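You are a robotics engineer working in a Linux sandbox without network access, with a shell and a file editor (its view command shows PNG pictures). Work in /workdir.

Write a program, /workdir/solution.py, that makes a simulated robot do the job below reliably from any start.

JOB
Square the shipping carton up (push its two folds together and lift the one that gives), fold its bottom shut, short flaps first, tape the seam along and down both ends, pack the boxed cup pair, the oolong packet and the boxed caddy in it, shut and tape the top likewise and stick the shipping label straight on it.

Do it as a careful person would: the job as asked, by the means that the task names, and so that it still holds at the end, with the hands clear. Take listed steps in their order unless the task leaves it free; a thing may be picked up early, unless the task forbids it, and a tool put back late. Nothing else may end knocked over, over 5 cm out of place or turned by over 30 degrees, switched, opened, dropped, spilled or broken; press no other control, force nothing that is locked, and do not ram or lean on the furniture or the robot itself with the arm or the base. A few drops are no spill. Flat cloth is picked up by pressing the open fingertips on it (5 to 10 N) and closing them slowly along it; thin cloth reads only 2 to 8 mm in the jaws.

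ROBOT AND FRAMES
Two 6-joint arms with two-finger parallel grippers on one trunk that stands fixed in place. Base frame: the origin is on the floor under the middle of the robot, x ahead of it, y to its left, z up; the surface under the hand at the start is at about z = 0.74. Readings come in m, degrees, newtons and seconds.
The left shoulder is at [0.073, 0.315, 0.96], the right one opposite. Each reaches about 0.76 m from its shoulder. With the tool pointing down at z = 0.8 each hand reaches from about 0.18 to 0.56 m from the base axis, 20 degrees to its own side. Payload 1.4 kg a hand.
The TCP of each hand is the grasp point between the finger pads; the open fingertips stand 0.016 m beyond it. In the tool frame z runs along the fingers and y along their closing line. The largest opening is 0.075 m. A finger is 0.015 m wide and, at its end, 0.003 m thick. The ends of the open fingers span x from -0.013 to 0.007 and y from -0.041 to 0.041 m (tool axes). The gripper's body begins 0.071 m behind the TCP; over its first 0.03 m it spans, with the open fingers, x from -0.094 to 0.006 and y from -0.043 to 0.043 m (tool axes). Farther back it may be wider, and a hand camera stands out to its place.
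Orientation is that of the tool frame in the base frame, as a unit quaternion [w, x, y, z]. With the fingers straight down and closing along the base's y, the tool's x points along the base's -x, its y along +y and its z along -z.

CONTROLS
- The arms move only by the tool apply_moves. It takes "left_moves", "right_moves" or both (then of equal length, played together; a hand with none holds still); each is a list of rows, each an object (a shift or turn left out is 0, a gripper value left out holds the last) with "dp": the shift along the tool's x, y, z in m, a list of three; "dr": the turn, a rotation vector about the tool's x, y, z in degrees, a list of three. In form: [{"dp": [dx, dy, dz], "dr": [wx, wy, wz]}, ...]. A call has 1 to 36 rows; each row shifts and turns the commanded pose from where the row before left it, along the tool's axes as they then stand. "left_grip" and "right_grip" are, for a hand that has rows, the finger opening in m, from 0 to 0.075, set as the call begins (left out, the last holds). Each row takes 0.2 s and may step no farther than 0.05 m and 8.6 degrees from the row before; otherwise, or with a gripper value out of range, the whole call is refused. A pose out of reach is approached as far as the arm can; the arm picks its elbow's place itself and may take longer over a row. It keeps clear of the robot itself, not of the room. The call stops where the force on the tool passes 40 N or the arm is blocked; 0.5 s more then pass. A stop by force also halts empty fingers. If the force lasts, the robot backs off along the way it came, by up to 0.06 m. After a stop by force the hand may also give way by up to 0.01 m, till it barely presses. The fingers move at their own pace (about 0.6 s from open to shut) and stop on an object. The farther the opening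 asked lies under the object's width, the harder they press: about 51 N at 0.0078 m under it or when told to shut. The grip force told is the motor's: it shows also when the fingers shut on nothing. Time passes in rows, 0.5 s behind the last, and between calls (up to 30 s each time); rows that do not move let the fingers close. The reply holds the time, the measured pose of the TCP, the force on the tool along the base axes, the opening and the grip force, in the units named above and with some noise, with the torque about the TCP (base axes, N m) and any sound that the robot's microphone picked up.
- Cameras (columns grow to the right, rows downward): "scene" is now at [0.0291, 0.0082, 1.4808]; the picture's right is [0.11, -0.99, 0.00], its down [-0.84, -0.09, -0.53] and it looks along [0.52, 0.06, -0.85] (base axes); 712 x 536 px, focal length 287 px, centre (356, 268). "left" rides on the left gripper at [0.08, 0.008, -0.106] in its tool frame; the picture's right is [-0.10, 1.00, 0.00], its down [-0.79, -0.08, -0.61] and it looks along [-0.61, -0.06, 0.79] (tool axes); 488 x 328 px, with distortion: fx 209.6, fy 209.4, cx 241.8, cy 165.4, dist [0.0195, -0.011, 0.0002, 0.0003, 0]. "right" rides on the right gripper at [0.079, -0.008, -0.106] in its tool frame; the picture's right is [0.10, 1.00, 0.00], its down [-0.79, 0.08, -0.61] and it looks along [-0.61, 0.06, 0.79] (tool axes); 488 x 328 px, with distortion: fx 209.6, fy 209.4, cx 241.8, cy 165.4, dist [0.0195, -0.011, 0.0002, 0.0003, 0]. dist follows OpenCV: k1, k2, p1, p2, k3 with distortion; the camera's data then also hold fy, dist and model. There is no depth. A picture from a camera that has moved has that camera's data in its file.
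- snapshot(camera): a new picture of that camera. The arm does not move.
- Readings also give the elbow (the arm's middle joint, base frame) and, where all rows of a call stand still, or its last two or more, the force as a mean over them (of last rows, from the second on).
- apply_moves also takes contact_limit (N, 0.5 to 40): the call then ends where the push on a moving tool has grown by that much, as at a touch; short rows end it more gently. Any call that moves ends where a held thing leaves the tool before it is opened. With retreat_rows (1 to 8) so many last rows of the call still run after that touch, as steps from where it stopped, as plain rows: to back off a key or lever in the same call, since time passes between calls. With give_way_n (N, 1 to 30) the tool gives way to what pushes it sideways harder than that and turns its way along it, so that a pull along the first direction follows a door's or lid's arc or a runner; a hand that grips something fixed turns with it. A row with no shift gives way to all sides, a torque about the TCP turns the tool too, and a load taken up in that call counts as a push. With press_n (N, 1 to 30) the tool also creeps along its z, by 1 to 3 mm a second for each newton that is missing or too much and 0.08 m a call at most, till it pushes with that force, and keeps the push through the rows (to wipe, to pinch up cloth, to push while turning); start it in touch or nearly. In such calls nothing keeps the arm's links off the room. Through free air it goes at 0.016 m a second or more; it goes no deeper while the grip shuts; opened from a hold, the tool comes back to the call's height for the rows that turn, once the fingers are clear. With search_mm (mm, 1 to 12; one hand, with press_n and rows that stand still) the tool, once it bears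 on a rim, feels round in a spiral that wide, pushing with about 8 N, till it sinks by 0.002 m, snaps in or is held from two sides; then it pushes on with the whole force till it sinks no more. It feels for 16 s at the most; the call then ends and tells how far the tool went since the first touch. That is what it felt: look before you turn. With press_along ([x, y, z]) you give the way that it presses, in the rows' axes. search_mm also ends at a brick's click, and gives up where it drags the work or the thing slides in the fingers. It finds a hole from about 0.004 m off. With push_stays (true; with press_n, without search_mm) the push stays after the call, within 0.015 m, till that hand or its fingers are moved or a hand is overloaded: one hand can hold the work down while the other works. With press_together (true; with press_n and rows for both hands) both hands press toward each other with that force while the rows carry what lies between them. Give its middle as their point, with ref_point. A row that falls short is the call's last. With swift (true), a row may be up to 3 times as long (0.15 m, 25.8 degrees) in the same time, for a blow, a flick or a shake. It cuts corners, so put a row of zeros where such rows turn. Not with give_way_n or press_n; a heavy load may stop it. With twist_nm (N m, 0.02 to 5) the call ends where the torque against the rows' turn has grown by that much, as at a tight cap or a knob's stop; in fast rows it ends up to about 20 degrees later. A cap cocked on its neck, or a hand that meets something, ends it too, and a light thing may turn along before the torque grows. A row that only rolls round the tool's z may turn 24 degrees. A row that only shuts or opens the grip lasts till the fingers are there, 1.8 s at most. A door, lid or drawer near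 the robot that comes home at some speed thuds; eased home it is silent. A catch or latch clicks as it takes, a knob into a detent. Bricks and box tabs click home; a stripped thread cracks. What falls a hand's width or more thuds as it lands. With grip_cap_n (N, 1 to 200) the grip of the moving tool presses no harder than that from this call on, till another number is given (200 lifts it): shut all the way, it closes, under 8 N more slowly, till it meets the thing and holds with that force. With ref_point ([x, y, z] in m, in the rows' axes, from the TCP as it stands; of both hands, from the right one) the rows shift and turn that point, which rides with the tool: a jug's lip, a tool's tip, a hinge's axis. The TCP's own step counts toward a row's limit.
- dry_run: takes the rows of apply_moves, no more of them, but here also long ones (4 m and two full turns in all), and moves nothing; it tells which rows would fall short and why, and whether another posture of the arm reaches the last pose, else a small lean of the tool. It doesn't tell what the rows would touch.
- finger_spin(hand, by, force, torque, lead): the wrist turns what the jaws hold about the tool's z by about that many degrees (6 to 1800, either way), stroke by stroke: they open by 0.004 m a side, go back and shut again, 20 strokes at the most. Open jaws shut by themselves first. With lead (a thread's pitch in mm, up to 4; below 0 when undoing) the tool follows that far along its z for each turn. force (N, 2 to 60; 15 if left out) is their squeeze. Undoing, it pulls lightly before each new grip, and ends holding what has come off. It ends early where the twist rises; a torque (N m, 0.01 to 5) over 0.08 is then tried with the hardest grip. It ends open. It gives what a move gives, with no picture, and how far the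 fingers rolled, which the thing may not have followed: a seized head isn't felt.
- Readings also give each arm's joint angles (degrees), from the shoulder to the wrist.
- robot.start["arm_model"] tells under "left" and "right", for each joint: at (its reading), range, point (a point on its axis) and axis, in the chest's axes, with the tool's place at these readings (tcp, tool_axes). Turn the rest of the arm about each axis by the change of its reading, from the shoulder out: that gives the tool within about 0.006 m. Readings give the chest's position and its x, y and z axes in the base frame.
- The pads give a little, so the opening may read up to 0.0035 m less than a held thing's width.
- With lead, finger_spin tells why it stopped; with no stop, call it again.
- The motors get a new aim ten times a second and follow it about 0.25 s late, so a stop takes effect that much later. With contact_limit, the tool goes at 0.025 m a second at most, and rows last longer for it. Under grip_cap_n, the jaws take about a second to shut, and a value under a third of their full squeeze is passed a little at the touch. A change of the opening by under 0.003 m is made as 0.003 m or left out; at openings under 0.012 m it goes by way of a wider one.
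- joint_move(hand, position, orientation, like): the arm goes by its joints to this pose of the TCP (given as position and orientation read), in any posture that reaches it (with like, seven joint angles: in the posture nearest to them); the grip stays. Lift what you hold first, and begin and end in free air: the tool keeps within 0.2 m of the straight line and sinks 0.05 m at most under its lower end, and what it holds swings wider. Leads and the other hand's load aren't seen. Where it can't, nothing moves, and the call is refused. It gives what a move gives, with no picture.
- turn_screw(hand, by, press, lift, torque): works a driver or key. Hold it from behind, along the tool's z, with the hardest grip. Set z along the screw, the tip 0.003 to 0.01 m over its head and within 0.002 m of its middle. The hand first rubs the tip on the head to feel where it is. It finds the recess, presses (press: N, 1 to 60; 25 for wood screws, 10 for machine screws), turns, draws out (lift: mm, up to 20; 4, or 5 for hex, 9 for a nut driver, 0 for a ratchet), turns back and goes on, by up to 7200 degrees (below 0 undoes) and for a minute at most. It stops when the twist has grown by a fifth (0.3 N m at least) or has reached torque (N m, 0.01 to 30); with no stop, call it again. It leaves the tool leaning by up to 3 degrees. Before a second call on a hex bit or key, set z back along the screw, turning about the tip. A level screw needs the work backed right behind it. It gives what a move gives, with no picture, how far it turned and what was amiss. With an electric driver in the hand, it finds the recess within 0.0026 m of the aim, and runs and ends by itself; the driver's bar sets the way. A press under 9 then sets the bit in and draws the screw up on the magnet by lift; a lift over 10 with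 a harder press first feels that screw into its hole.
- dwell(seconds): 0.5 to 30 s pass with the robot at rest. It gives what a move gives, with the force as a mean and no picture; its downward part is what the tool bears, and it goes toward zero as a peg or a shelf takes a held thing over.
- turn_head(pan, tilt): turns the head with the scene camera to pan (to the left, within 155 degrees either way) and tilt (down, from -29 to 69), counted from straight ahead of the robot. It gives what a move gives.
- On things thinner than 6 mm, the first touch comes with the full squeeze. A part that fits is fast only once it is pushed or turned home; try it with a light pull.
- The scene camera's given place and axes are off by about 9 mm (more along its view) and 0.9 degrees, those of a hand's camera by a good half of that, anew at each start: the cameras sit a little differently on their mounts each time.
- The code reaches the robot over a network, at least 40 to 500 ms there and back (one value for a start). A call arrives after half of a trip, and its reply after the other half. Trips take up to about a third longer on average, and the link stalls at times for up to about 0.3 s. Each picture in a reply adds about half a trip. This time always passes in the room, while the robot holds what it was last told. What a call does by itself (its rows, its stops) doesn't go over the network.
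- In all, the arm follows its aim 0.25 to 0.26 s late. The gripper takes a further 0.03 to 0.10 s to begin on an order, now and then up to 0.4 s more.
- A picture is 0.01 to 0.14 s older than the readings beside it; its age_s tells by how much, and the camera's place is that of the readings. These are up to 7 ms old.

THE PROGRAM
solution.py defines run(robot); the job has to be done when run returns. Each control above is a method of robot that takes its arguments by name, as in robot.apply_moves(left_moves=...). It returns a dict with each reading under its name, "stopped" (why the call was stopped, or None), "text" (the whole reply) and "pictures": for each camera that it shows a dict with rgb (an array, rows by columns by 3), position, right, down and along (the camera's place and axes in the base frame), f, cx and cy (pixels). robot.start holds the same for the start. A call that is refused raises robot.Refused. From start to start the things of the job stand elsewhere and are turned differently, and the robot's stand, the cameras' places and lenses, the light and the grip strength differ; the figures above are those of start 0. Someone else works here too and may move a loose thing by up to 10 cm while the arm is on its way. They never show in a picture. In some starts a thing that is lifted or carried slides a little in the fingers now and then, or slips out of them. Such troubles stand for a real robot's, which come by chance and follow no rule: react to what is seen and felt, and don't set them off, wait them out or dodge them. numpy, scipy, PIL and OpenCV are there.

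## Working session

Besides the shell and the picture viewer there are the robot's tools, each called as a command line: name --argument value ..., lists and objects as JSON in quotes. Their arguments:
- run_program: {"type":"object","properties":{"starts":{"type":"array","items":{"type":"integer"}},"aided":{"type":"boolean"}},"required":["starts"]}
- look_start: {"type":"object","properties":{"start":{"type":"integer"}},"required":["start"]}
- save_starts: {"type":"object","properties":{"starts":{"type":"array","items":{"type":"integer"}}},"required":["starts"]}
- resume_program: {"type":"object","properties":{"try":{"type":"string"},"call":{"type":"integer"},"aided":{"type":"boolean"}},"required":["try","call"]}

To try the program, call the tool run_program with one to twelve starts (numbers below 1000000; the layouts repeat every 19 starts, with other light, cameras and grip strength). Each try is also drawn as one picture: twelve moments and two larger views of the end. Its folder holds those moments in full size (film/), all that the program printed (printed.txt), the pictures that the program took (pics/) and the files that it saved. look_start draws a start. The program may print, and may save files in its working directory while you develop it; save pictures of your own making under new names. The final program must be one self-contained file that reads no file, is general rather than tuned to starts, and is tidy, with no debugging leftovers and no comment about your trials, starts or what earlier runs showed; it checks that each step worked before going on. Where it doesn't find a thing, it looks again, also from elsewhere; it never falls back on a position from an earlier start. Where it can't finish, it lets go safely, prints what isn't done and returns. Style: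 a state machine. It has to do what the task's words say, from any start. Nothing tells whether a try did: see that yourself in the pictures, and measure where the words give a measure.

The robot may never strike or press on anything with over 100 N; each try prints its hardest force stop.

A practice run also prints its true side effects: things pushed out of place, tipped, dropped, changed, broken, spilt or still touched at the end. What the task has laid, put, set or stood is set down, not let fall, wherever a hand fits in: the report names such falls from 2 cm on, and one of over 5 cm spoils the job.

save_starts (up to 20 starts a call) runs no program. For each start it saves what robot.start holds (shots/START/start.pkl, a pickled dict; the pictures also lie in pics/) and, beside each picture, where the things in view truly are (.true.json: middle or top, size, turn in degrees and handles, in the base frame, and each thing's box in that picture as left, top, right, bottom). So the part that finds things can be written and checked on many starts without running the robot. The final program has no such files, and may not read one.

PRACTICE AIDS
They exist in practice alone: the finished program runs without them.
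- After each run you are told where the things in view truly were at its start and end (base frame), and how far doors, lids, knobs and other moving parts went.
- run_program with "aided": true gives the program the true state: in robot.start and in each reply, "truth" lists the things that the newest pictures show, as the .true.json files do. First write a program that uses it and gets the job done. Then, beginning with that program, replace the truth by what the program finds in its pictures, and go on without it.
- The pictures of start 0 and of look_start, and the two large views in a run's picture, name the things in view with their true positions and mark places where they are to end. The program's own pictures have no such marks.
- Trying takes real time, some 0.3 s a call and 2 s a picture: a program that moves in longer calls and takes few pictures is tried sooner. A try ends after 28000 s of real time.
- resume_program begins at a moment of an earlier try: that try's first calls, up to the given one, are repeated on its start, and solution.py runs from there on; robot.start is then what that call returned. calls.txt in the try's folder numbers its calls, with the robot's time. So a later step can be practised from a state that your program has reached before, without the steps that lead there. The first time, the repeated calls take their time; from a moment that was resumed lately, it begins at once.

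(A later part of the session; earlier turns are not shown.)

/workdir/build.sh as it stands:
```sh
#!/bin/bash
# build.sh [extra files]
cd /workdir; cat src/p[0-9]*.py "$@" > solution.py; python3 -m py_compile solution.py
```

```bash
cd /workdir && cat src/p6* src/p7* src/x_dev.py; cat dev.sh lg.sh m.sh
```

```text
# ---------------------------------------------------------------- hand poses for the work
# Most are given in the carton's deck frame: y along the seam to the left, x away from the robot, z up,
# with the origin in the middle at the height of the upper short flaps' hinges.

HINGE = Carton.WALL - Carton.BOARD             # from the carton's middle to those hinges
END = Carton.U + Carton.BOARD                  # from its middle to the outside of an end wall
LID = .0053                                    # from those hinges to the top of the shut carton
# the height of the carton's middle after 0 to 3 quarter turns: lying, bottom up, lying, upright
MIDDLE = TABLE + vec(.0735, .12, .0735, .0505)


def mirrored(x, y, z):
    """A vector for the left hand, and its mirror image for the right."""
    return {h: vec(x, SIDE[h] * y, z) for h in HANDS}


def pressing(arm, F, lift=0.):
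    """Fingertips on the flat carton, whose middle is at F."""
    place = F[0] + F[1] @ (-.02, .11 * arm.side, .004 + lift)
    way = heading(place - arm.base[0])
    return arm.nearest(lambda turn, tilt: tips(place, pointing(way + turn, 8 + tilt)), (6, 3))


def clamping(arm, F, out=0., lift=0., splay=22):
    """Fingertips against an end wall from above, to slide the standing carton."""
    s = arm.side
    tilt = np.interp(-s * heading(F[1][:, 0]), (-60, 0, 60), (0, 20, 38))
    return arm.nearest(lambda i, j: on(F, tips((0, s * (END + .001 + out), lift - .025),
                                               Ry(-tilt - i) @ Rx(-s * (splay + j)) @ DOWN)), (3, 1))


SPLAY, SPIN = 60, (-60, 44)                    # fingers 60 degrees from upright spin this far for a quarter turn


def spinning(hand, F, spin, out=0., lift=0.):
    """Fingertips against an end wall at F; the carton rolls with them as the hands spin."""
    s = SIDE[hand]
    return on(F, tips((0, s * (END + out), lift), Ry(-20) @ Rx(-s * SPLAY) @ DOWN @ Rz(-s * spin)))


def stop_pose(lift=0., out=0.):
    """The left fingertips on the table at the flat carton's left fold, in the frame of its lower long wall."""
    return tips((0, .107 + out, .002 + lift), Rx(-42) @ DOWN)


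def raising(angle, radius=.142, tilt=42, depth=.016, lift=0.):
    """The right fingers at the fold that rises, in the same frame."""
    return tips((0, -Carton.U - radius * cos(angle), .0035 + radius * sin(angle) + lift), Rx(tilt) @ DOWN, vec(-.003, 0, depth))


def end_on(hand, roll, dip, forward):
    """The tool pointing in along the seam, its camera below and rolled toward the robot."""
    s = SIDE[hand]
    z = Rz(s * forward) @ Rx(s * dip) @ (0, -s, 0)
    camera = -vec(sin(roll), 0, cos(roll))
    x = unit(camera - z * (camera @ z))
    return np.column_stack([x, np.cross(z, x), z])


def blade(hand, x, y, z, roll=15, width=0., back=.04):
    """The straight edge of the lower finger, some way back from its tip, on a short flap."""
    R = end_on(hand, roll, 20, 5)
    return tips((x, SIDE[hand] * y, z), R, vec(.006, -np.sign(R[2, 1]) * (width / 2 + .003 + .2 * back), .016 - back))


def on_flap(side, bend, y, radius, off):
    """A point just outside the far (1) or near (-1) long flap."""
    return side * (.072 - radius * sin(bend) + off * cos(bend)), y, .004 + radius * cos(bend) + off * sin(bend) / 2


def near_flap(hand, bend):
    s = SIDE[hand]
    return tips(on_flap(-1, bend, -s * .01, .056, .004), Ry(-35) @ Rx(-s * 25) @ DOWN)


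def far_flap(hand, bend, y=.06):
    return tips(on_flap(1, bend, SIDE[hand] * y, .06, np.interp(bend, (0, 50), (.014, .006))), end_on(hand, 40, 25, 10),
                vec(.004, 0, .016))


# The gun is held from the far side for taping; the wrist reaches that grip only if the gun lies turned to the right.
TAPING_GRIP = vec(-.197, .033, -.006), Ry(-10) @ Rz(180) @ DOWN
UPRIGHT = vec([0, 0, -1], [0, -1, 0], [-1, 0, 0])


def roller(y, z, lean=0):
    """The gun's pose with its roller in the plane of the seam, and its handle leaning to the left."""
    return vec(0, y, z), Rx(-lean) @ UPRIGHT


def bridging(z):
    """The open left fingers across the seam."""
    return tips((0, .055, z), pointing(-90, 38))


def holding_down(z):
    """The left fingertips on the far flap, beside the gun's way."""
    return tips((.054, 0, z), pointing(-143, 55))


def from_above(good, turn, tilt, aside=0., rise=.002):
    """A grip on a good, in its frame; it may be set aside toward the camera."""
    return vec(-aside * cos(turn), -aside * sin(turn), good.fixed_parts[0][:, 2].max() + rise), pointing(turn, tilt)


def pinching(azimuth, pitch):
    """Fingers that close up and down, with the camera on their left."""
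    return Rz(azimuth) @ Ry(pitch) @ vec([0, 0, 1], [1, 0, 0], [0, 1, 0])


LABEL_X = -.036


def laying(angle, y=0., z=0.):
    """The right hand with the label, whose free end rests on the carton."""
    return tips((LABEL_X, .05 - .087 * cos(angle) + y, LID + .002 + .087 * sin(angle) + z), pinching(90, 28))


def rubbing(y, z):
    return tips((LABEL_X, y, LID + z), pointing(-90, 25))


# For each good: its place along the seam and above the carton's floor; the hand's azimuth, tilt and shift along it.
PACKING = {'boxed cup pair': (.04, 0, -90, -10, .017), 'oolong packet': (.04, .038, -90, -10, 0),
           'boxed caddy': (-.063, 0, 90, -12, 0)}

# ---------------------------------------------------------------- planning
# A plan is judged by its needs.  Each is a dict of poses by hand that the arms must take at once, a thing that their
# links must then keep clear of, an array of balls that must be free, or a number.  Its ease is 0 if it only just
# works and 1 if it has good margins.

EASIEST = 1.3
SITES = [(x, y) for x in np.arange(.3, .56, .015) for y in np.arange(-.2, .19, .015)]


def carton_pose(site, turns):
    return on(raised(site, MIDDLE[turns]), (np.zeros(3), Ry(90 * turns - 90)))


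def packing_grips(name, good):
    """The grips that leave room for the hand inside the carton."""
    return [from_above(good, turn, *PACKING[name][3:], .005) for turn in range(0, 360, 90 if name == 'boxed caddy' else 180)]


def plain_grips(name, thing):
    """Grips by which a thing can be moved over the table, each with a cost."""
    if name == 'tape gun':
        return [(.004 * abs(tilt - 15) + 2 * abs(along + .22), (vec(along, .033, -.006), pointing(0, tilt)))
                for tilt in range(-25, 36, 10) for along in (-.228, -.21, -.195)]
    return [(.004 * abs(tilt), from_above(thing, turn, tilt)) for tilt in range(-18, 55, 9)
            for turn in range(0, 360, 90 if name == 'boxed caddy' else 180)]


class Planner:
    """Chooses places and poses that the arms reach well and without touching anything."""

    def __init__(self, eyes, bench):
        self.arms, self.eyes, self.bench = eyes.arms, eyes, bench

    def moment(self, poses, room, width, work):
        """The ease of poses that the arms take at once, and the balls that cover the arms then."""
        ease, groups = 9, []
        for h, pose in poses.items():
            q, margin = self.arms[h].ik(pose)
            if margin < 0:
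                return margin / 6, []
            groups.append(np.vstack(self.arms[h].ball_groups(q, width)))
            ease = min(ease, margin / 6, room.gap(groups[-1]) / .02, BODY.gap(groups[-1][5:]) / .012)
            if work:
                ease = min(ease, work.gap(groups[-1][:11]) / .01)
        if len(groups) == 2:
            ease = min(ease, ball_gap(groups[0][:11], groups[1]) / .015, ball_gap(groups[0], groups[1][:11]) / .015)
        return ease, groups

    def judge(self, needs, room, width=.03, floor=-9):
        """The ease of a plan (or of as much of it as shows it to be below floor), and the space that it takes."""
        least, space, work = EASIEST, [], None
        for need in needs:
            if isinstance(need, Thing):
                work = Room(need.boxes())
                continue
            if isinstance(need, dict):
                (ease, balls), work = self.moment(need, room, width, work), None
            elif isinstance(need, np.ndarray):
                ease, balls = min(room.gap(need), BODY.gap(need)) / .015, [need]
            else:
                ease, balls = need, []
            least, space = min(least, ease, .7 + .3 * ease), space + balls
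            if least <= floor:
                break
        return least, np.vstack(space or [np.zeros((0, 4))])

    def choose(self, options, needs, room, width=.03, penalty=None):
        """The best of the options (cost, choice), and its ease."""
        best = -9, None, -9
        for cost, choice in sorted(options, key=lambda option: option[0]):
            if EASIEST - cost <= best[0]:
                break
            ease, space = self.judge(needs(choice), room, width, best[0] + cost)
            worth = ease - cost - (penalty(space) if penalty and ease - cost > best[0] else 0)
            if worth > best[0]:
                best = worth, choice, ease
        return best[1:]

    def footing(self, points):
        """How safely points lie over the table."""
        return self.bench.inside[cells(points)].min() / .02

    def in_the_way(self, space):
        """The goods on the table that lie in some space."""
        return [name for name in GOODS if self.bench.things[name] and Room(self.bench.things[name].boxes()).gap(space) < .02]

    def site(self, needs, here, yaws):
        """The best place for the carton: near where it is, and with a heading early in yaws."""
        options = [(.1 + .03 * k + .7 * math.hypot(x - here[0][0], y - here[0][1]), frame(x, y, yaw))
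                   for k, yaw in enumerate(yaws) for x, y in SITES]
        return self.choose(options, needs, self.bench.room('carton', *GOODS), penalty=lambda space: .1 * len(self.in_the_way(space)))

    def grip(self, hand, name, grips, *places):
        """The best of some grips (cost, grip) on a thing where it lies and at further places."""
        def needs(grip):
            return ({hand: raised(on(F, grip), lift)} for F in (self.bench.things[name].pose, *places) for lift in (0, .06))

        return self.choose(grips, needs, self.bench.room(name), .075 if name in GOODS else .05)

    def parking(self, name, keep_free):
        """A grip on a good, and a place for it from which it can be packed."""
        good, room = self.bench.things[name], self.bench.room(name)
        grip, _ = self.grip('left', name, plain_grips(name, good))
        dots, packing = good.dots(), packing_grips(name, good)

        def needs(F):
            body = placed(F, dots)
            yield self.footing(body) - 1
            yield (ball_gap(vec((*F[0], 0)), keep_free) - np.linalg.norm(dots, axis=1).max()) / .025
            yield body + (0, 0, 0, .01)
            yield from ({'left': raised(on(F, grip), lift)} for lift in (0, .06))
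            yield max(self.judge([{'left': raised(on(F, g), lift)} for lift in (0, .06)], room, .075)[0] for g in packing)

        options = [(.3 * math.hypot(x - .33, y - .5), frame(x, y, yaw, good.pose[0][2])) for x in np.arange(.24, .55, .025)
                   for y in np.arange(.1, .56, .025) for yaw in range(0, 360, 30)]
        place, ease = self.choose(options, needs, room, .075)
        if ease < -.3:
            raise Setback(f'there is no room to set the {name} down')
        return grip, place

    def gun_rest(self):
        """A place far to the right where the gun can be taken by the taping grip."""
        gun, room = self.bench.things['tape gun'], self.bench.room('tape gun')
        grip, _ = self.grip('right', 'tape gun', plain_grips('tape gun', gun))
        dots = gun.dots()

        def needs(F):
            yield self.footing(on(F, frame(-.115, .045, 0))[0][None]) - 1
            yield from ({'right': raised(on(F, g), lift)} for g in (TAPING_GRIP, grip) for lift in (0, .07))
            yield placed(F, dots)

        handles = [frame(x, y, yaw, gun.pose[0][2]) for x in np.arange(.24, .5, .015) for y in np.arange(-.45, -.1, .015)
                   for yaw in range(-85, -35, 7)]
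        rests = [on(F, frame(-TAPING_GRIP[0][0], -TAPING_GRIP[0][1], 0)) for F in handles]
        rest, ease = self.choose([(3 * (placed(F, dots)[:, 1].max() + .4), F) for F in rests], needs, room, .05)
        if ease < -.3:
            raise Setback('there is no room to take the tape gun')
        return rest

    def viewpoint(self, hand, target, azimuth, elevation=30, distance=.28, **beside):
        """A pose from which a hand's camera sees a target from about the given direction, beside the other hand."""
        options = [(.012 * abs(turn) + .015 * abs(rise) + 2 * abs(further) + .002 * abs(roll),
                    (Rz(azimuth + turn) @ Ry(-elevation - rise) @ (distance + further, 0, 0), roll))
                   for turn in range(-60, 61, 15) for rise in range(-10, 41, 10) for further in (-.04, 0, .05)
                   for roll in (-60, -30, 0, 30, 60)]

        def pose_of(choice):
            return on(looking(target + choice[0], target, choice[1], 12), inverse(self.eyes.mount[hand]))

        def needs(choice):
            yield {hand: pose_of(choice)}
            for h, pose in beside.items():
                yield ball_gap(*[self.arms[k].balls(self.arms[k].ik(p)[0]) for k, p in ((h, pose), (hand, pose_of(choice)))]) / .03

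        return pose_of(self.choose(options, needs, self.bench.room() + [TABLE_TOP], .08)[0])

# ======== development harness
import pickle, io, base64, zlib, traceback, sys, os, time as _time
np.set_printoptions(precision=3, suppress=True, linewidth=200)
G_ = globals()
class Pk(pickle.Pickler):
    def persistent_id(s, o):
        if isinstance(o, type) and G_.get(o.__name__) is o and o.__module__ == Job.__module__: return o.__name__
        if isinstance(o, Spy): return 'SPY'
class Up(pickle.Unpickler):
    def persistent_load(s, n): return G_.get(n)
def dumps(o): f = io.BytesIO(); Pk(f, 4).dump(o); return zlib.compress(f.getvalue())
def loads(b): return Up(io.BytesIO(zlib.decompress(b))).load()
def log(*a): print('%d t%.0f' % (SPY.n, SPY.time), *a, file=LOG, flush=True)
def mm(v): return '[' + ' '.join('%.0f' % (x * 1000) for x in v) + ']'
def ii(v): return '[' + ' '.join('%.0f' % x for x in v) + ']'
def where():
    return '/'.join('%s:%d' % (f.name, f.lineno) if k == 0 else f.name for k, f in enumerate([f for f in traceback.extract_stack()[::-1] if f.lineno < DEV_LINE and f.filename == where.__code__.co_filename and f.name not in
        ('go', 'move', 'play', 'stay', 'send', 'run', 'travel', 'park', 'settle', '<module>')][:2]))
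DEV_LINE = Pk.persistent_id.__code__.co_firstlineno - 8
class Spy:
    def __init__(s, robot, n):
        s.r, s.n, s.time, s.truth, s.start, s.Refused, s.gauge, s.last = robot, n, robot.start['time'], {}, robot.start, robot.Refused, BASE, robot.start
    def __getattr__(s, name):
        def call(**k):
            s.n += 1; r = getattr(s.r, name)(**k); s.time = r.get('time', s.time)
            if name != 'snapshot': s.last = r
            for t in r.get('truth') or []: s.truth[t['name']] = t
            for l in r['text'].split('\n'):
                if l.strip() and not l.startswith(('time', 'left_', 'right_', 'chest', 'head pan', 'left joints allow', 'right joints allow', 'pictures', 'taken', 'stops so')): log('  >>', where(), l)
            return r
        return call
def true_point(p): return SPY.gauge[0] + SPY.gauge[1] @ vec(*p)
CN = ['shipping carton' + n for n in (' left wall', ' right wall', ' back wall', '')] + ['shipping carton %s %s flap' % (a, b) for b in ('bottom', 'top') for a in ('left', 'right', 'back', 'front')]
def pairs(t, T):
    """my points and the true ones"""
    if t.name == 'carton': return [(on(t.pose, F)[0], T[n]['centre']) for (F, _), n in zip(t.panels()[:4], CN) if n in T]
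    if t.name == 'tape gun':
        g = T.get('red tape gun')
        return [(on(t.pose, (vec(-.1415, .0505, 0), EYE))[0], g['centre']), (on(t.pose, (vec(-.235, .0335, 0), EYE))[0], g['handles'][0])] if g else []
    return [(t.pose[0], T[t.name]['centre'])] if t.name in T else []
def compare(t):
    T = SPY.truth; P = pairs(t, T); o = '%s at %s %.0f' % (t.name, mm(t.pose[0]), t.yaw); g = heading(SPY.gauge[1][:, 0])
    if t.name == 'carton': o += ' ' + ii(t.shape)
    if not P: return o
    o += ' | err ' + (' '.join(mm(a - true_point(b)) for a, b in P) if t.name == 'tape gun' else mm(np.mean([a - true_point(b) for a, b in P], 0)))
    if t.name == 'carton':
        ax = [T[n]['axis'] for n in CN[6:8] + CN[10:] if n in T]
        if ax: o += ' yaw %.1f' % wrap(t.yaw + 90 - heading(ax[0]) - g, 180)
        th = [T[n]['now'] if k < 2 else 180 - T[n]['now'] for k, n in enumerate(CN[:3]) if n in T]
        o += ' true [%s %s]' % ('%.0f' % th[0] if th else '?', ' '.join('%.0f' % T[n]['now'] if n in T else '?' for n in CN[4:]))
        if CN[3] in T: o += ' tilt %s' % T[CN[3]]['tilt']
    else:
        x = T['red tape gun' if t.name == 'tape gun' else t.name]; o += ' yaw %.0f tilt %s' % (wrap(t.yaw - x['yaw'] - g, 90), x['tilt'])
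    return o
_look, _fit, _send = Eyes.look, fit, Arms.send
def look_(s, name='scene'):
    v = _look(s, name); v.call = SPY.n; return v
Eyes.look = look_
def light(v):
    w = copy.copy(v); w.rgb = None; w.tints = {}; w.hidden = np.packbits(v.hidden); return w
def keep(tag, *o):
    open('fit_%04d_%s.z' % (SPY.n, tag), 'wb').write(dumps((o, dict(SPY.truth), SPY.gauge)))
def fit(thing, views, spread, others=(), reach=.02):
    out = _fit(thing, views, spread, others, reach)
    if sys._getframe(1).f_locals.get('self') is JOB:
        keep(thing.name.split()[-1], thing, [light(v) for v in views], spread, others, reach); SPY.fit = 'm%.2f n%d' % (out.match, out.seen)
        if thing.name == 'label': log('label', SPY.fit, mm(on(inverse(JOB.deck()), out.pose)[0]), '%.1f' % wrap(out.yaw - JOB.carton.yaw, 90), SPY.truth.get('shipping label'))
    return out
def send_(s, rows, options):
    ok = _send(s, rows, options)
    if VERBOSE:
        log('    ', where(), ' '.join('%s%s e%s %s F%s w%.0f' % (h[0], mm(s[h].pose[0]), mm(s[h].pose[0] - s[h].aim[0]), ii(rotvec(s[h].pose[1] @ s[h].aim[1].T)), ii(SPY.last[h + '_ft_force']), s[h].width * 1000)
            for h in rows if len(rows[h]) == 0 or np.abs(rows[h][0][0] - rows[h][-1][0]).max() > 1e-6 or s[h].push.any()))
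    w = where()
    if any(x in w for x in PEEK):
        SPY.truth.clear(); SPY.snapshot(camera='scene'); log('      peek', w, compare(JOB.carton), *[compare(JOB.in_hand(h)) for h in JOB.held])
    return ok
Arms.send = send_
_share, _overlap = tape_share, overlap
def tape_share(views, F, rows):
    r = _share(views, F, rows); log('tape %.2f' % r); open('fit_%04d_tape.z' % SPY.n, 'wb').write(dumps(((JOB.carton, [light(v) for v in views], JOB.deck(), 0, 0), dict(SPY.truth), SPY.gauge))); return r
def overlap(thing, view, others=()):
    r = _overlap(thing, view, others)
    if sys._getframe(1).f_locals.get('self') is JOB: log('overlap', thing.name, '%.2f %.2f' % r)
    return r
class Stop(Exception): pass
class Dev(Job):
    def views(s, *h): SPY.truth.clear(); return super().views(*h)
    def see(s, name, views, *a, **k):
        before = s.bench.things[name].pose[0]; ok = super().see(name, views, *a, **k); t = s.bench.things[name]
        if name == 'carton' or len(views) > 1 or not ok or np.linalg.norm(t.pose[0] - before) > .004: log('see' if ok else 'MISS', where(), SPY.fit, 'moved', mm(t.pose[0] - before), compare(t))
        return ok
    def find(s, name): super().find(name); log('found', compare(s.bench.things[name]))
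    def check_hold(s, hand, *c):
        g = s.held[hand][1]; super().check_hold(hand, *c); d = on(inverse(g), s.held[hand][1]); log('hold', where(), SPY.fit, 'w%.0f' % (s.arms[hand].width * 1000), mm(d[0]), ii(rotvec(d[1])), compare(s.in_hand(hand)))
    def survey(s):
        t0 = _time.time(); n = super().survey(); P = [p for t in s.bench.things.values() if t.name != 'label feeder' for p in pairs(t, SPY.truth)]
        if P:
            a, b = (np.array(x) for x in zip(*P)); u, v = a - a.mean(0), b - b.mean(0); R = Rz(math.degrees(math.atan2((v[:, 0] * u[:, 1] - v[:, 1] * u[:, 0]).sum(), (u[:, :2] * v[:, :2]).sum())))
            SPY.gauge = (a.mean(0) - R @ b.mean(0)) * (1, 1, 0), R
        log('gauge', mm(true_point((.4, 0, 0)) - (.4, 0, 0)), '%.1f' % heading(SPY.gauge[1][:, 0]), 'offsets', *[np.round(s.arms[h].offset, 1) for h in HANDS], 'rest', mm(s.gun_rest[0]), round(heading(s.gun_rest[1][:, 0])))
        for t in s.bench.things.values(): log('  ', compare(t), 'm%.2f' % t.match)
        return n
    def look_round(s):
        if not s.held:
            s.park(); open('ck_%04d.z' % SPY.n, 'wb').write(dumps((s.__dict__, SPY.gauge))); log('CHECK', s.state, s.turns, where())
            if STOP and eval(STOP, G_, {'s': s}): raise Stop
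        super().look_round()
    def prepare(s, needs, yaws):
        super().prepare(needs, yaws); log('READY', needs.__name__, mm(s.site[0]), round(s.carton.yaw), 'ease %.1f' % s.plan.judge(needs(s.site), s.bench.room('carton', *GOODS))[0])
    def slide(s, site): log('slide to', mm(site[0]), round(heading(site[1][:, 0]))); super().slide(site)
    def back_off(s):
        log('SETBACK', s.state, sys.exc_info()[1])
        if sum(s.setbacks.values()) > MAX_SETBACKS: raise Stop
        super().back_off()
VERBOSE, PEEK, STOP, MAX_SETBACKS, SAVED, FIRST = 1, (), None, 99, None, 0
def run(robot):
    global SPY, LOG, JOB
    SPY, LOG = Spy(robot, FIRST), open('log.txt', 'w')
    if SAVED:
        JOB = Dev.__new__(Dev); JOB.__dict__, SPY.gauge = loads(base64.b64decode(SAVED)); JOB.setbacks.clear(); G_.get('after_load', lambda s: 0)(JOB)
    else: JOB = Dev(SPY)
    try: JOB.run()
    except Stop: pass
    except Exception: log(traceback.format_exc()); print(traceback.format_exc()[-300:])
    log('END')
#!/bin/bash
# dev.sh "settings" [run call]
cd /workdir; ./build.sh src/x_dev.py; echo "$1" >> solution.py
if [ -n "$2" ]; then d=$(ls -d runs/$2* | head -1); f=$(printf "$d/ck_%04d.z" $3); echo "FIRST=$3; SAVED='$(base64 -w0 $f)'" >> solution.py; echo $d $3; fi
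python3 -m py_compile solution.py
#!/bin/bash
# lg.sh run [from call] [to call] [v]
for d in $( [ -d runs/$1 ] && echo runs/$1 || ls -d runs/$1*); do echo "== $d"
awk -v a=${2:-0} -v b=${3:-99999} '($1+0>=a && $1+0<=b) || $1 !~ /^[0-9]+$/' $d/log.txt | if [ -z "$4" ]; then grep -v '^[0-9]* t[0-9]*      [a-z_]*:[0-9]'; else cat; fi | sed 's/  */ /g; s/^\([0-9]*\) t[0-9]*/\1/' | cut -c1-220
done
#!/bin/bash
cd /workdir; echo "$@" | tr ' ' '\n' | xargs -P2 -I{} sh -c 'OMP_NUM_THREADS=1 python3 mock2.py {} > tmp/m{}.txt 2>&1'; for k in "$@"; do cat tmp/m$k.txt | grep -v '^not done\|^the carton is packed' | cut -c1-420; done
```

```bash
cd /workdir && cat src/p3*; cat ck.py ed.py; ls runs | tail -12
```

```text
# ---------------------------------------------------------------- cameras and calibration


def camera_pose(picture):
    u, _, vt = np.linalg.svd(np.column_stack([picture['right'], picture['down'], picture['along']]))
    return vec(*picture['position']), u @ vt


def looking(eye, target, roll=0, lift=18):
    """The pose of a hand's camera that has the target so many degrees from its axis, away from the fingers."""
    d = unit(target - eye)
    right = unit(np.cross((0, 0, 1), d))
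    return eye, np.column_stack([right, np.cross(d, right), d]) @ Rz(roll) @ Rx(-lift)


class View:
    """A picture with the pose and lens of its camera."""

    def __init__(self, name, picture, pose, white):
        self.name, self.rgb, self.pose, self.white = name, picture['rgb'], pose, white
        self.focal, self.centre = vec(picture['f'], picture.get('fy', picture['f'])), vec(picture['cx'], picture['cy'])
        self.k1, self.k2 = picture.get('dist', (0, 0))[:2]
        self.hidden, self.tints = None, {}

    def stretch(self, x):
        r2 = np.minimum((x * x).sum(-1, keepdims=True), 3)
        return 1 + r2 * (self.k1 + self.k2 * r2)

    def depth(self, points):
        return (points - self.pose[0]) @ self.pose[1][:, 2]

    def pixels(self, points):
        c = (points - self.pose[0]) @ self.pose[1]
        x = c[..., :2] / np.maximum(c[..., 2:], .01)
        return x * self.stretch(x) * self.focal + self.centre

    def plane(self, pixels):
        """Where the rays of pixels pass the plane 1 m before the camera, in its axes."""
        x = (pixels - self.centre) / self.focal
        x = x / self.stretch(x / self.stretch(x))
        return np.concatenate([x, np.ones_like(x[..., :1])], -1)

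    def at_height(self, pixels, z):
        d = self.plane(pixels) @ self.pose[1].T
        return self.pose[0] + d * (z - self.pose[0][2]) / d[..., 2:]

    def cover(self, solids):
        """The pixels that convex solids, given by their corners, cover."""
        mask = np.zeros(self.rgb.shape[:2], np.uint8)
        for corners in solids:
            corners = corners[self.depth(corners) > .015]
            if len(corners) > 2:
                hull = cv2.convexHull(np.round(np.clip(self.pixels(corners), -3000, 3000) * 8).astype(np.int32))
                cv2.fillConvexPoly(mask, hull, 1, shift=3)
        return mask > 0

    def sample(self, image, pixels):
        grid = pixels.reshape(len(pixels), -1, 2).astype(np.float32)
        return cv2.remap(image, grid, None, cv2.INTER_LINEAR, borderMode=cv2.BORDER_REPLICATE).reshape(
            pixels.shape[:-1] + image.shape[2:])


def near_zone(focus):
    """Obstacles that fence in the space in which an arm can move before the table is mapped."""
    return Room([box(BASE, (-1, -1, 0), (1, 1, .865))]) + [box(frame(0, 0, heading(focus) + a), (far, -1, 0), (1, 1, 1.04))
                                                           for a, far in ((-45, .6), (-15, .5), (10, .5), (45, .7))]


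def calibration_poses(arm, mount, focus, count):
    """Safe and much different postures in which the hand's camera sees the focus, as a tour."""
    rng, found, fence = np.random.default_rng(1), [], near_zone(focus)
    for _ in range(6000):
        eye = rng.uniform((.15, -.25, .9), (.45, .4, 1.25)) * (1, arm.side, 1)
        pose = on(looking(eye, focus + rng.normal(0, .05, 3), rng.uniform(-140, 140), 14), inverse(mount))
        q, margin = arm.ik(pose)
        if margin > 10 and q[1] > -45 and 35 < q[4] < 145:
            spheres = arm.balls(q)
            if min(fence.gap(spheres), BODY.gap(spheres[5:]) - .02, (spheres[:, 1] * arm.side).min() + .12) > .015:
                found.append(q)
    found, chosen = np.array(found), [REST]
    for _ in range(count):
        spread = np.linalg.norm((found[:, None] - chosen) * (2, 1.5, 1.5, 1, 1, .7), axis=2).min(1)
        chosen.append(found[spread.argmax()])
    tour = [chosen.pop(0)]
    while chosen:
        tour.append(chosen.pop(min(range(len(chosen)), key=lambda i: abs(chosen[i] - tour[-1]).max())))
    return [arm.fk(q) for q in tour[1:]]


def features(view):
    """Rays and descriptors of the marked points in a picture."""
    grey = cv2.resize(cv2.cvtColor(view.rgb, cv2.COLOR_RGB2GRAY), None, fx=2, fy=2, interpolation=cv2.INTER_CUBIC)
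    keys, marks = cv2.SIFT_create(3000, contrastThreshold=.02).detectAndCompute(grey, 255 - 255 * cv2.resize(
        view.hidden.astype(np.uint8), grey.shape[::-1], interpolation=cv2.INTER_NEAREST))
    return view.plane((cv2.KeyPoint_convert(keys) + .25) / 2 - .5), np.sqrt(marks / marks.sum(1, keepdims=True))


def matches(a, b, seen_a, seen_b):
    """Pairs of features that show the same point in two views."""
    likeness = seen_a[1] @ seen_b[1].T
    i, j = np.arange(len(likeness)), likeness.argmax(1)
    best, mutual = likeness[i, j], likeness.argmax(0)[j] == i
    likeness[i, j] = 0
    keep = mutual & (1 - best < .64 * (1 - likeness.max(1)))
    i, j = i[keep], j[keep]
    ra, rb, base = seen_a[0][i] @ a.pose[1].T, seen_b[0][j] @ b.pose[1].T, b.pose[0] - a.pose[0]
    normal = np.cross(ra, rb)
    size = np.linalg.norm(normal, axis=1) + 1e-9
    far = [(np.cross(base, r) * normal).sum(1) / size ** 2 for r in (ra, rb)]
    keep = (abs(normal @ base) / size < .05) & (np.minimum(*far) > .05) & (np.maximum(*far) < 1.5)
    i, j = i[keep], j[keep]
    if len(i) >= 10:
        _, keep = cv2.findEssentialMat(seen_a[0][i, :2], seen_b[0][j, :2], EYE, cv2.RANSAC, .999, 1.2 / 210)
        if keep is not None and keep.sum() >= 10:
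            return zip(i[keep[:, 0] > 0], j[keep[:, 0] > 0])
    return []


def tracks(views):
    """For every sighting of a point that three views or more show: the view, the point and the ray."""
    seen, parent, groups = [features(v) for v in views], {}, {}

    def root(k, i):
        key = k, *np.round(seen[k][0][i], 4)
        while parent.setdefault(key, key) != key:
            key = parent[key]
        return key

    for a, b in itertools.combinations(range(len(views)), 2):
        for i, j in matches(views[a], views[b], seen[a], seen[b]):
            parent[root(a, i)] = root(b, j)
    for key in parent:
        top = key
        while parent[top] != top:
            top = parent[top]
        groups.setdefault(top, []).append(key)
    groups = [g for g in groups.values() if len({key[0] for key in g}) == len(g) >= 3]
    table = np.array([(n, *key) for n, g in enumerate(groups) for key in g]).reshape(-1, 5)
    return table[:, 1].astype(int), table[:, 0].astype(int), table[:, 2:]


def adjust(views, sightings, poses_of, spread):
    """Bundle adjustment: the values x (0 +- spread) for which the camera poses poses_of(x) explain all sightings.

    Also gives the points, and for every sighting how many pixels it is off.
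    """
    view, point, rays = sightings
    count, x = point.max() + 1, np.zeros(len(spread))
    focal = np.array([v.focal[0] for v in views])[view, None]

    def stacked(x):
        return [np.array(part) for part in zip(*poses_of(x))]

    def total(values, index, size):
        out = np.zeros((size,) + values.shape[1:])
        np.add.at(out, index, values)
        return out

    P, R = stacked(x)
    d = np.einsum('nij,nj->ni', R[view], rays / np.linalg.norm(rays, axis=1, keepdims=True))
    across = EYE - d[:, :, None] * d[:, None]
    X = np.linalg.solve(total(across, point, count) + 1e-6 * EYE, total(across @ P[view, :, None], point, count))[..., 0]
    for k in range(24):
        P, R = stacked(x)
        if k % 8 == 0:
            B = np.array([np.c_[p - P, Rotation.from_matrix(r @ R.transpose(0, 2, 1)).as_rotvec()].ravel() / 1e-4
                          for p, r in map(stacked, x + 1e-4 * np.eye(len(x)))]).T
        v = X[point] - P[view]
        c = np.einsum('nji,nj->ni', R[view], v)
        z = np.maximum(c[:, 2:], .03)
        r = (c[:, :2] / z - rays[:, :2]) * focal
        off = np.linalg.norm(r, axis=1, keepdims=True)
        w = (c[:, 2:] > .03) / np.sqrt(1 + (off / max(.5, 20 * .7 ** k)) ** 2) / .6
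        JX = np.concatenate([np.eye(2) / z[:, None], -(c[:, :2] / z ** 2)[..., None]], 2) * (focal * w)[..., None]
        JX = JX @ R[view].transpose(0, 2, 1)
        JC, r = np.concatenate([-JX, np.cross(JX, v[:, None])], 2), (r * w)[..., None]
        JXt, JCt = JX.transpose(0, 2, 1), JC.transpose(0, 2, 1)
        Vi, gx = np.linalg.inv(total(JXt @ JX, point, count) + 100 * EYE), total(JXt @ r, point, count)
        W = total(JCt @ JX, point * len(views) + view, count * len(views)).reshape(count, -1, 3)
        S = block_diag(*total(JCt @ JC, view, len(views))) - np.tensordot(W @ Vi, W, ((0, 2), (0, 2)))
        g = total(JCt @ r, view, len(views)).ravel() - (W @ Vi @ gx).sum(0)[:, 0]
        dx = np.linalg.solve(B.T @ S @ B + np.diag(spread ** -2.), -B.T @ g - x / spread ** 2)
        x, X = x + dx, X - (Vi @ (gx + ((B @ dx) @ W)[..., None]))[..., 0]
    return x, X, off[:, 0]


def nudged(pose, x):
    """A pose shifted by x[:3] mm and turned by x[3:] degrees."""
    return on(pose, (x[:3] / 1000, rotmat(x[3:6])))


class Eyes:
    """Takes pictures with corrected camera poses and colours, and marks what the robot itself hides."""

    AROUND = vec(*[unit(d) for d in itertools.product((-1, 0, 1), repeat=3) if any(d)])

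    def __init__(self, robot, arms):
        self.robot, self.arms = robot, arms
        pictures = robot.start['pictures']
        self.given = {h: on(inverse(arms[h].fk(arms[h].read)), camera_pose(pictures[h])) for h in HANDS}
        self.mount = dict(self.given)          # the pose of each hand's camera in its tool frame
        self.head = camera_pose(pictures['scene'])
        self.white = {name: np.ones(3) for name in pictures}

    def look(self, name='scene'):
        picture, arms = self.robot.snapshot(camera=name)['pictures'][name], self.arms
        if name in HANDS:
            arms[name].read = arms[name].nominal.ik(on(camera_pose(picture), inverse(self.given[name])))[0]
        view = View(name, picture, on(arms[name].pose, self.mount[name]) if name in HANDS else self.head, self.white[name])
        solids = [corners(PLATE)]
        for h in HANDS:
            groups = arms[h].ball_groups(arms[h].q, arms[h].width)
            groups += [np.vstack([groups[2][1], groups[3][-1]])]
            for group in groups[3:6] if h == name else groups:
                radii = group[:, None, 3:] + (.002 if h == name else .005)
                solids.append((group[:, None, :3] + radii * self.AROUND).reshape(-1, 3))
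        view.hidden = view.cover(solids)
        return view

    def calibrate(self, count=12):
        """Find the faults of joints and cameras from pictures of the bench.  Gives the views and the points seen."""
        arms, focus = self.arms, .6 * unit(self.head[1][:, 2] * (1, 1, 0)) + (0, 0, .83)
        fence, shots = near_zone(focus), []
        arms.travel({h: arms[h].fk(REST) for h in HANDS}, fence, {h: 0 for h in HANDS})
        views = [self.look()]
        for h in HANDS:
            for pose in calibration_poses(arms[h], self.mount[h], focus, count):
                with contextlib.suppress(Setback):
                    arms.travel({h: pose}, fence)
                    views.append(self.look(h))
                    shots.append((h, arms[h].q, arms[h].lead.copy()))
            arms.park(fence, [h])
        return views, self.solve(views, shots)

    def solve(self, views, shots):
        def poses_of(x):
            fault, chance = dict(zip(HANDS, x[6:48].reshape(2, 21))), x[48:].reshape(-1, 6)
            return [nudged(self.head, x)] + [
                shifted(on(self.arms[h].fk(q + fault[h][:6] - fault[h][6:12] * lead + extra),
                           nudged(self.mount[h], fault[h][12:18])), fault[h][18:] / 1000)
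                for (h, q, lead), extra in zip(shots, chance)]

        # for each arm: joint offsets, backlash, the camera's mount and the shoulder's place
        arm_spread = (.7, .5, .5, 3, 3, 3, .05, .04, .04, .08, .08, .08, 3.5, 3.5, 4.5, .4, .4, .4, 10, 5, 4)
        spread = np.r_[9, 9, 11, 1, .8, .8, arm_spread * 2, (.08, .08, .08, .15, .15, .15) * len(shots)]
        sightings = tracks(views)
        if len(sightings[0]) < 300:
            raise Setback('the cameras see too little to calibrate by')
        x, points, off = adjust(views, sightings, poses_of, spread)
        if np.median(off) > .8:
            raise Setback('the calibration does not fit the pictures')
        for name in self.white:
            rgb = np.vstack([v.rgb[~v.hidden][::7] for v in views if v.name == name]).astype(float)
            rgb = rgb[(rgb.min(1) > np.percentile(rgb.min(1), 55)) & (rgb.max(1) < 250)]
            self.white[name] = np.median(rgb / rgb[:, 1:2], axis=0) * np.median(rgb[:, 1])
        for view, pose in zip(views, poses_of(x)):
            view.pose, view.white = pose, self.white[view.name]
        self.head = views[0].pose
        for h, fault in zip(HANDS, x[6:48].reshape(2, 21)):
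            arm, self.mount[h] = self.arms[h], nudged(self.mount[h], fault[12:18])
            arm.offset, arm.backlash = arm.offset + fault[:6], arm.backlash + fault[6:12]
            arm.base, arm.limits = shifted(arm.base, fault[18:] / 1000), LIMITS + arm.offset[:, None]
            arm.aim = arm.pose
        return points[np.bincount(sightings[1], off < 1) >= 4]

    def reframe(self, F, views):
        """Move everything that is known about the robot, and some views, by F."""
        self.head = on(F, self.head)
        for view in views:
            view.pose = on(F, view.pose)
        for h in HANDS:
            self.arms[h].base, self.arms[h].aim = on(F, self.arms[h].base), on(F, self.arms[h].aim)
exec(open('/workdir/load.py').read())
__name__='__main__'
exec(compile(open('/workdir/src/x_dev.py').read(),'x_dev','exec'))
def rundir(r): return sorted(glob.glob('/workdir/runs/'+r+'*'))[0]
def ck(r,n):
    J=Dev.__new__(Dev); J.__dict__,g=loads(open(rundir(r)+'/ck_%04d.z'%n,'rb').read()); return J
def fitfile(r,n,tag='carton'):
    d=rundir(r); (thing,views,spread,others,reach),T,g=loads(open(glob.glob(d+'/fit_%04d_%s.z'%(n,tag))[0],'rb').read())
    for v in views:
        v.rgb=picture(d,v.call,v.name); v.hidden=np.unpackbits(v.hidden)[:v.rgb.shape[0]*v.rgb.shape[1]].reshape(v.rgb.shape[:2])>0
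    return thing,views,spread,others,reach,T,g
def picture(d,call,name):
    L=[l.split() for l in open(d+'/calls.txt')]; P=sorted(glob.glob(d+'/pics/*.png'),key=lambda f:int(os.path.basename(f).split('_')[0]))
    S=[int(l[0]) for l in L if l[3]=='snapshot']; f=P[len(P)-len(S)+S.index(call)]; assert name in f,(f,name)
    return cv2.imread(f)[:,:,::-1].copy()
def explain(J,needs):
    room=J.bench.room('carton',*GOODS)
    for nd in needs:
        if isinstance(nd,dict):
            o=''
            for h,p in nd.items():
                q,m=J.arms[h].ik(p); B=np.vstack(J.arms[h].ball_groups(q,.03)); G=[room.gap(b[None]) for b in B]; o+=' %s joint %.0f room %.0f ball %d at %s body %.0f;'%(h,m,min(G)*1000,np.argmin(G),mm(B[np.argmin(G),:3]),BODY.gap(B[5:])*1000)
            print(o)
        elif isinstance(nd,np.ndarray): print(' balls',round(room.gap(nd)*1000))
        elif not isinstance(nd,Thing): print(' num %.2f'%nd)
def topmap(B,sc=2):
    im=np.dstack([np.where(B.inside>0,255,120)]*3).astype(np.uint8); im[B.free==0]=(0,0,160); im=cv2.resize(im,None,fx=sc,fy=sc,interpolation=0)
    for b in B.room().boxes[1:]:
        c=((corners(b)[:,:2]-MAP_CORNER)/CELL+.5)[:,::-1]*sc; cv2.polylines(im,[cv2.convexHull(c.astype(np.int32))],True,(0,150,0),1)
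    return im[::-1,::-1][30*sc:-50*sc,50*sc:-60*sc].copy()
def sub(f,a,b,n=1):
    f='/workdir/src/'+[x for x in __import__('os').listdir('/workdir/src') if x.startswith(f)][0]
    s=open(f).read(); assert s.count(a)>=1,(f,a)
    assert n==0 or s.count(a)==1,('not unique',f,a)
    open(f,'w').write(s.replace(a,b))
def between(f,a,b,new):
    """replace from the start of a up to the start of b"""
    f='/workdir/src/'+[x for x in __import__('os').listdir('/workdir/src') if x.startswith(f)][0]
    s=open(f).read(); assert s.count(a)==1,(f,a,s.count(a)); i=s.index(a); j=s.index(b,i+1) if b else len(s)
    open(f,'w').write(s[:i]+new+s[j:])
061_start4
061_start7
061_start8
062_start4
063_start17
063_start2
064_start2
065_start1
065_start17
065_start4
065_start8
066_start1
```

```bash
cd /workdir && ./lg.sh 065_start1 78 125 v | cut -c1-200 | head -70; echo; ./lg.sh 065_start8 165 200 v | cut -c1-200 | head -40
```

```text
== runs/065_start1
79 see put:1629/move_gun m0.79 n94 moved [-8 -3 0] tape gun at [309 -455 769] -74 | err [0 -1 0] [1 -1 0] yaw -0 tilt 0
80 prepare:1689/square r[211 -401 977] e[-1 2 -0] [-0 -1 -0] F[-0 1 -2] w52
80 CHECK square 0 prepare:1689/square
81 look_round:1562/prepare 
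82 see look_round:1565/prepare m1.00 n189 moved [-0 0 0] carton at [433 -70 746] 14 [2 0 0 0 0 0 0 0 0] | err [0 -1 -0] true [? ? -0 ? ? ? ? ? ?] tilt 0
83 approach:1570/take l[501 214 831] e[-3 2 -0] [-0 0 -0] F[-3 2 -0] w74
85 see approach:1572/take m1.00 n75 moved [-1 -1 0] oolong packet at [503 212 757] 43 | err [-1 -1 0] yaw -0 tilt 0
86 approach:1574/take 
87 approach:1575/take 
88 take:1608/move_aside l[507 210 774] e[4 -1 -2] [0 -0 0] F[-0 -1 2] w74
89 take:1610/move_aside 
90 take:1611/move_aside 
91 take:1614/move_aside l[500 213 802] e[-3 2 -4] [0 0 0] F[-0 0 -2] w49
93 hold take:1615/move_aside m0.92 n85 w49 [1 -3 1] [-1 -0 -1] oolong packet at [500 214 790] 42 | err [1 -2 -0] yaw -2 tilt 0
94 put:1620/move_aside l[539 199 801] e[-1 1 2] [-0 -0 -0] F[-4 1 -1] w49
96 hold put:1621/move_aside m0.92 n92 w49 [0 -0 -0] [-0 1 0] oolong packet at [539 202 790] 60 | err [0 -2 -0] yaw -1 tilt 0
97 put:1623/move_aside 
98 put:1624/move_aside 
99 put:1625/move_aside l[543 198 774] e[3 0 5] [-0 -1 -0] F[-0 1 -0] w49
100 put:1627/move_aside 
101 put:1628/move_aside l[539 198 827] e[-1 0 -2] [0 1 -0] F[-2 -0 -2] w63
103 see put:1629/move_aside m1.00 n86 moved [4 1 0] oolong packet at [544 201 757] 61 | err [2 0 0] yaw -0 tilt 0
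103 READY squaring [433 -70 0] 14 ease 1.2
104 approach:1570/open_up l[382 122 776] e[-1 3 -3] [0 0 0] F[2 -0 -0] w0 r[477 -259 784] e[-1 0 -1] [-0 0 0] F[-5 0 1] w0
107 see approach:1572/open_up m0.99 n406 moved [0 0 0] carton at [433 -69 746] 14 [2 0 0 0 0 0 0 0 0] | err [0 -0 -0] yaw -0.0 true [2 0 -0 0 0 0 ? 0 0] tilt 0
108 approach:1574/open_up 
109 approach:1575/open_up 
110 open_up:1849/square l[379 121 753] e[-4 1 -1] [0 1 -0] F[-3 1 2] w0 r[474 -261 760] e[-3 -1 -1] [-0 1 -0] F[0 1 2] w0
111 open_up:1850/square 
112 lift:1854/open_up l[390 108 757] e[4 -4 3] [-1 -1 -0] F[-4 5 3] w0 r[467 -241 758] e[-7 7 -3] [2 2 -0] F[4 -6 -1] w0
113 lift:1854/open_up l[390 108 757] e[4 -4 3] [-1 -1 -0] F[-5 8 4] w0 r[468 -240 768] e[-7 6 -7] [2 2 -0] F[5 -7 -2] w0
114 lift:1854/open_up l[390 107 757] e[5 -5 3] [-1 -1 -0] F[-7 14 6] w0 r[467 -237 772] e[-7 9 -3] [2 2 -0] F[7 -14 -1] w0
115 lift:1854/open_up l[390 107 757] e[5 -5 3] [-1 -1 -0] F[-6 14 5] w0 r[466 -237 779] e[-8 8 -5] [2 2 -0] F[4 -13 -1] w0
116 lift:1854/open_up l[389 107 757] e[4 -5 3] [-1 -1 -0] F[-6 13 5] w0 r[466 -235 798] e[-6 4 -6] [2 2 -1] F[4 -13 -1] w0
117 lift:1854/open_up l[390 108 757] e[5 -4 3] [-1 -1 -0] F[-4 11 5] w0 r[468 -232 821] e[-2 -3 -5] [1 1 -1] F[6 -12 0] w0
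118 lift:1854/open_up l[390 109 756] e[5 -3 2] [-1 -1 -0] F[-4 9 8] w0 r[468 -224 850] e[4 -17 -6] [-1 -1 -1] F[5 -12 0] w0
119 lift:1854/open_up l[389 112 756] e[4 -0 2] [-1 -0 0] F[-3 8 7] w0 r[473 -210 875] e[16 -31 -3] [-3 -4 -1] F[5 -13 4] w0
120 lift:1854/open_up l[388 120 755] e[3 8 2] [-1 1 1] F[-5 12 13] w0 r[487 -197 893] e[40 -59 8] [-6 -10 -4] F[8 -22 10] w34
121 lift:1854/open_up l[386 124 755] e[1 12 2] [-0 2 2] F[-6 15 16] w0 r[508 -173 910] e[70 -71 19] [-6 -17 -6] F[9 -24 12] w34
122 >> lift:1854/open_up stopped in row 6 (right hand): the arm was blocked (hand on something outside); the commanded pose is now the measured one
122 lift:1854/open_up l[384 130 754] e[0 0 0] [0 0 0] F[-1 -0 -1] w0 r[511 -122 906] e[0 0 0] [0 0 0] F[0 -1 -1] w35
123 open_up:1863/square l[378 136 765] e[-1 -0 -0] [-1 -0 0] F[2 0 -2] w0 r[453 -59 868] e[31 -20 -9] [-3 -6 -1] F[-4 -1 -0] w35
124 open_up:1865/square l[359 220 783] e[1 1 -1] [-1 0 1] F[-0 -1 -0] w0 r[453 -58 868] e[31 -20 -9] [-3 -6 -1] F[-3 -2 0] w35
125 bend_to:1873/open_up r[448 -27 844] e[34 -23 -8] [-4 -6 -1] F[-2 -1 1] w35

== runs/065_start8
165 approach:1575/slide 
166 slide:1677/prepare l[320 203 766] e[-7 1 2] [0 1 1] F[-1 1 6] w0 r[350 -23 769] e[-3 -1 5] [-0 0 0] F[-0 -0 6] w0
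167 slide:1678/prepare l[319 203 765] e[-7 1 2] [0 1 1] F[0 0 12] w0 r[350 -22 768] e[-3 -1 4] [-0 1 0] F[0 1 9] w0
168 slide:1681/prepare l[321 213 765] e[1 -10 2] [-2 -0 0] F[2 -2 5] w0 r[347 -15 768] e[-5 -14 4] [-3 2 -1] F[-1 -4 8] w0
169 slide:1682/prepare l[321 216 766] e[1 -7 2] [-2 -0 1] F[2 -2 0] w0 r[347 -11 768] e[-5 -11 5] [-2 1 -0] F[-2 -4 4] w0
170 slide:1683/prepare l[319 218 815] e[-1 -4 1] [-1 -0 1] F[1 -0 -1] w0 r[351 -3 811] e[-1 -2 -2] [-1 0 -0] F[0 -0 -1] w0
171 prepare:1689/square l[199 402 984] e[-0 -1 0] [1 -0 0] F[-0 -1 -1] w0 r[199 -403 984] e[-2 1 3] [-1 -0 -0] F[1 -1 2] w0
171 CHECK square 0 prepare:1689/square
172 look_round:1562/prepare 
173 see look_round:1565/prepare m1.00 n211 moved [3 -13 0] carton at [363 102 746] 5 [2 0 0 0 0 0 0 0 0] | err [-0 -0 -0] true [? 0 ? ? ? ? ? ? ?] tilt 0
173 READY squaring [363 102 0] 5 ease 0.5
174 approach:1570/open_up l[343 298 776] e[-0 2 -3] [1 0 -0] F[-2 -1 2] w0 r[376 -93 783] e[-2 -1 -2] [-1 0 -0] F[-2 -1 1] w0
177 see approach:1572/open_up m0.98 n401 moved [0 0 0] carton at [364 102 746] 5 [2 0 0 0 0 0 0 0 0] | err [-0 -0 -0] yaw -0.3 true [2 0 0 0 0 0 -0 ? 0] tilt 0
178 approach:1574/open_up 
179 approach:1575/open_up 
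180 open_up:1849/square l[341 296 753] e[-2 -1 -1] [-0 1 -0] F[-1 1 2] w0 r[376 -90 761] e[-2 2 1] [0 1 -0] F[1 1 1] w0
181 open_up:1850/square 
182 lift:1854/open_up l[342 284 753] e[-2 -5 -0] [-1 -0 -0] F[0 7 0] w0 r[374 -78 762] e[-2 2 2] [1 0 0] F[-2 -7 2] w0
183 lift:1854/open_up l[340 269 758] e[-4 -20 4] [-4 0 -0] F[-0 1 -0] w0 r[371 -58 784] e[-6 20 9] [4 0 2] F[0 0 -0] w0
184 lift:1854/open_up l[340 252 770] e[-4 -37 16] [-9 1 0] F[1 1 -1] w0 r[363 -46 793] e[-13 33 18] [7 2 3] F[-1 -0 -1] w0
185 lift:1854/open_up l[340 252 770] e[-4 -37 16] [-9 1 0] F[0 1 0] w0 r[369 -41 804] e[-8 36 19] [8 1 3] F[1 -0 -1] w0
186 lift:1854/open_up l[340 252 770] e[-4 -37 16] [-9 1 0] F[1 -1 -1] w0 r[367 -41 819] e[-9 31 15] [8 1 3] F[-1 0 -2] w0
187 lift:1854/open_up l[339 257 767] e[-5 -32 13] [-8 1 0] F[0 1 1] w0 r[368 -38 836] e[-7 23 10] [5 1 2] F[0 -1 -2] w0
188 lift:1854/open_up l[339 266 761] e[-5 -23 7] [-5 1 0] F[-0 -0 -0] w0 r[368 -25 859] e[-5 13 3] [3 1 1] F[-0 -1 -1] w0
189 lift:1854/open_up l[340 272 757] e[-4 -17 3] [-3 1 0] F[0 -0 -1] w0 r[365 -2 876] e[-5 7 -2] [2 1 1] F[-0 -0 -1] w0
190 lift:1854/open_up l[341 275 755] e[-3 -14 1] [-3 0 0] F[0 -1 -0] w0 r[363 37 885] e[-4 4 -1] [1 0 1] F[-3 -2 0] w35
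191 lift:1854/open_up l[341 276 755] e[-3 -14 1] [-3 0 0] F[0 0 0] w0 r[359 72 888] e[-4 3 -2] [1 0 0] F[-4 -2 -0] w35
192 lift:1854/open_up l[342 279 753] e[-2 -10 -1] [-2 0 0] F[1 -0 -1] w0 r[357 118 881] e[-2 1 -2] [0 0 0] F[-3 -3 0] w35
193 open_up:1863/square l[344 314 767] e[2 0 1] [-0 -1 0] F[-0 -0 -1] w0 r[353 120 850] e[-5 -15 -27] [-5 2 -1] F[-2 -2 -0] w35
194 open_up:1865/square l[336 399 784] e[2 1 -0] [-0 -1 1] F[-3 -3 1] w0 r[353 119 850] e[-5 -16 -27] [-5 2 -1] F[-3 -4 0] w35
195 bend_to:1873/open_up r[354 162 838] e[-1 -8 -14] [-2 1 -0] F[-4 -4 0] w35
196 bend_to:1874/open_up r[363 59 889] e[-1 -3 -4] [-1 1 0] F[3 3 -1] w35
197 bend_to:1875/open_up r[366 28 926] e[-1 -1 -4] [-0 0 0] F[-0 0 -1] w35
198 watch:1530/square l[269 312 934] e[1 1 1] [0 -1 0] F[1 1 2] w0 r[288 33 934] e[-1 0 -2] [-1 0 0] F[2 1 0] w35
```

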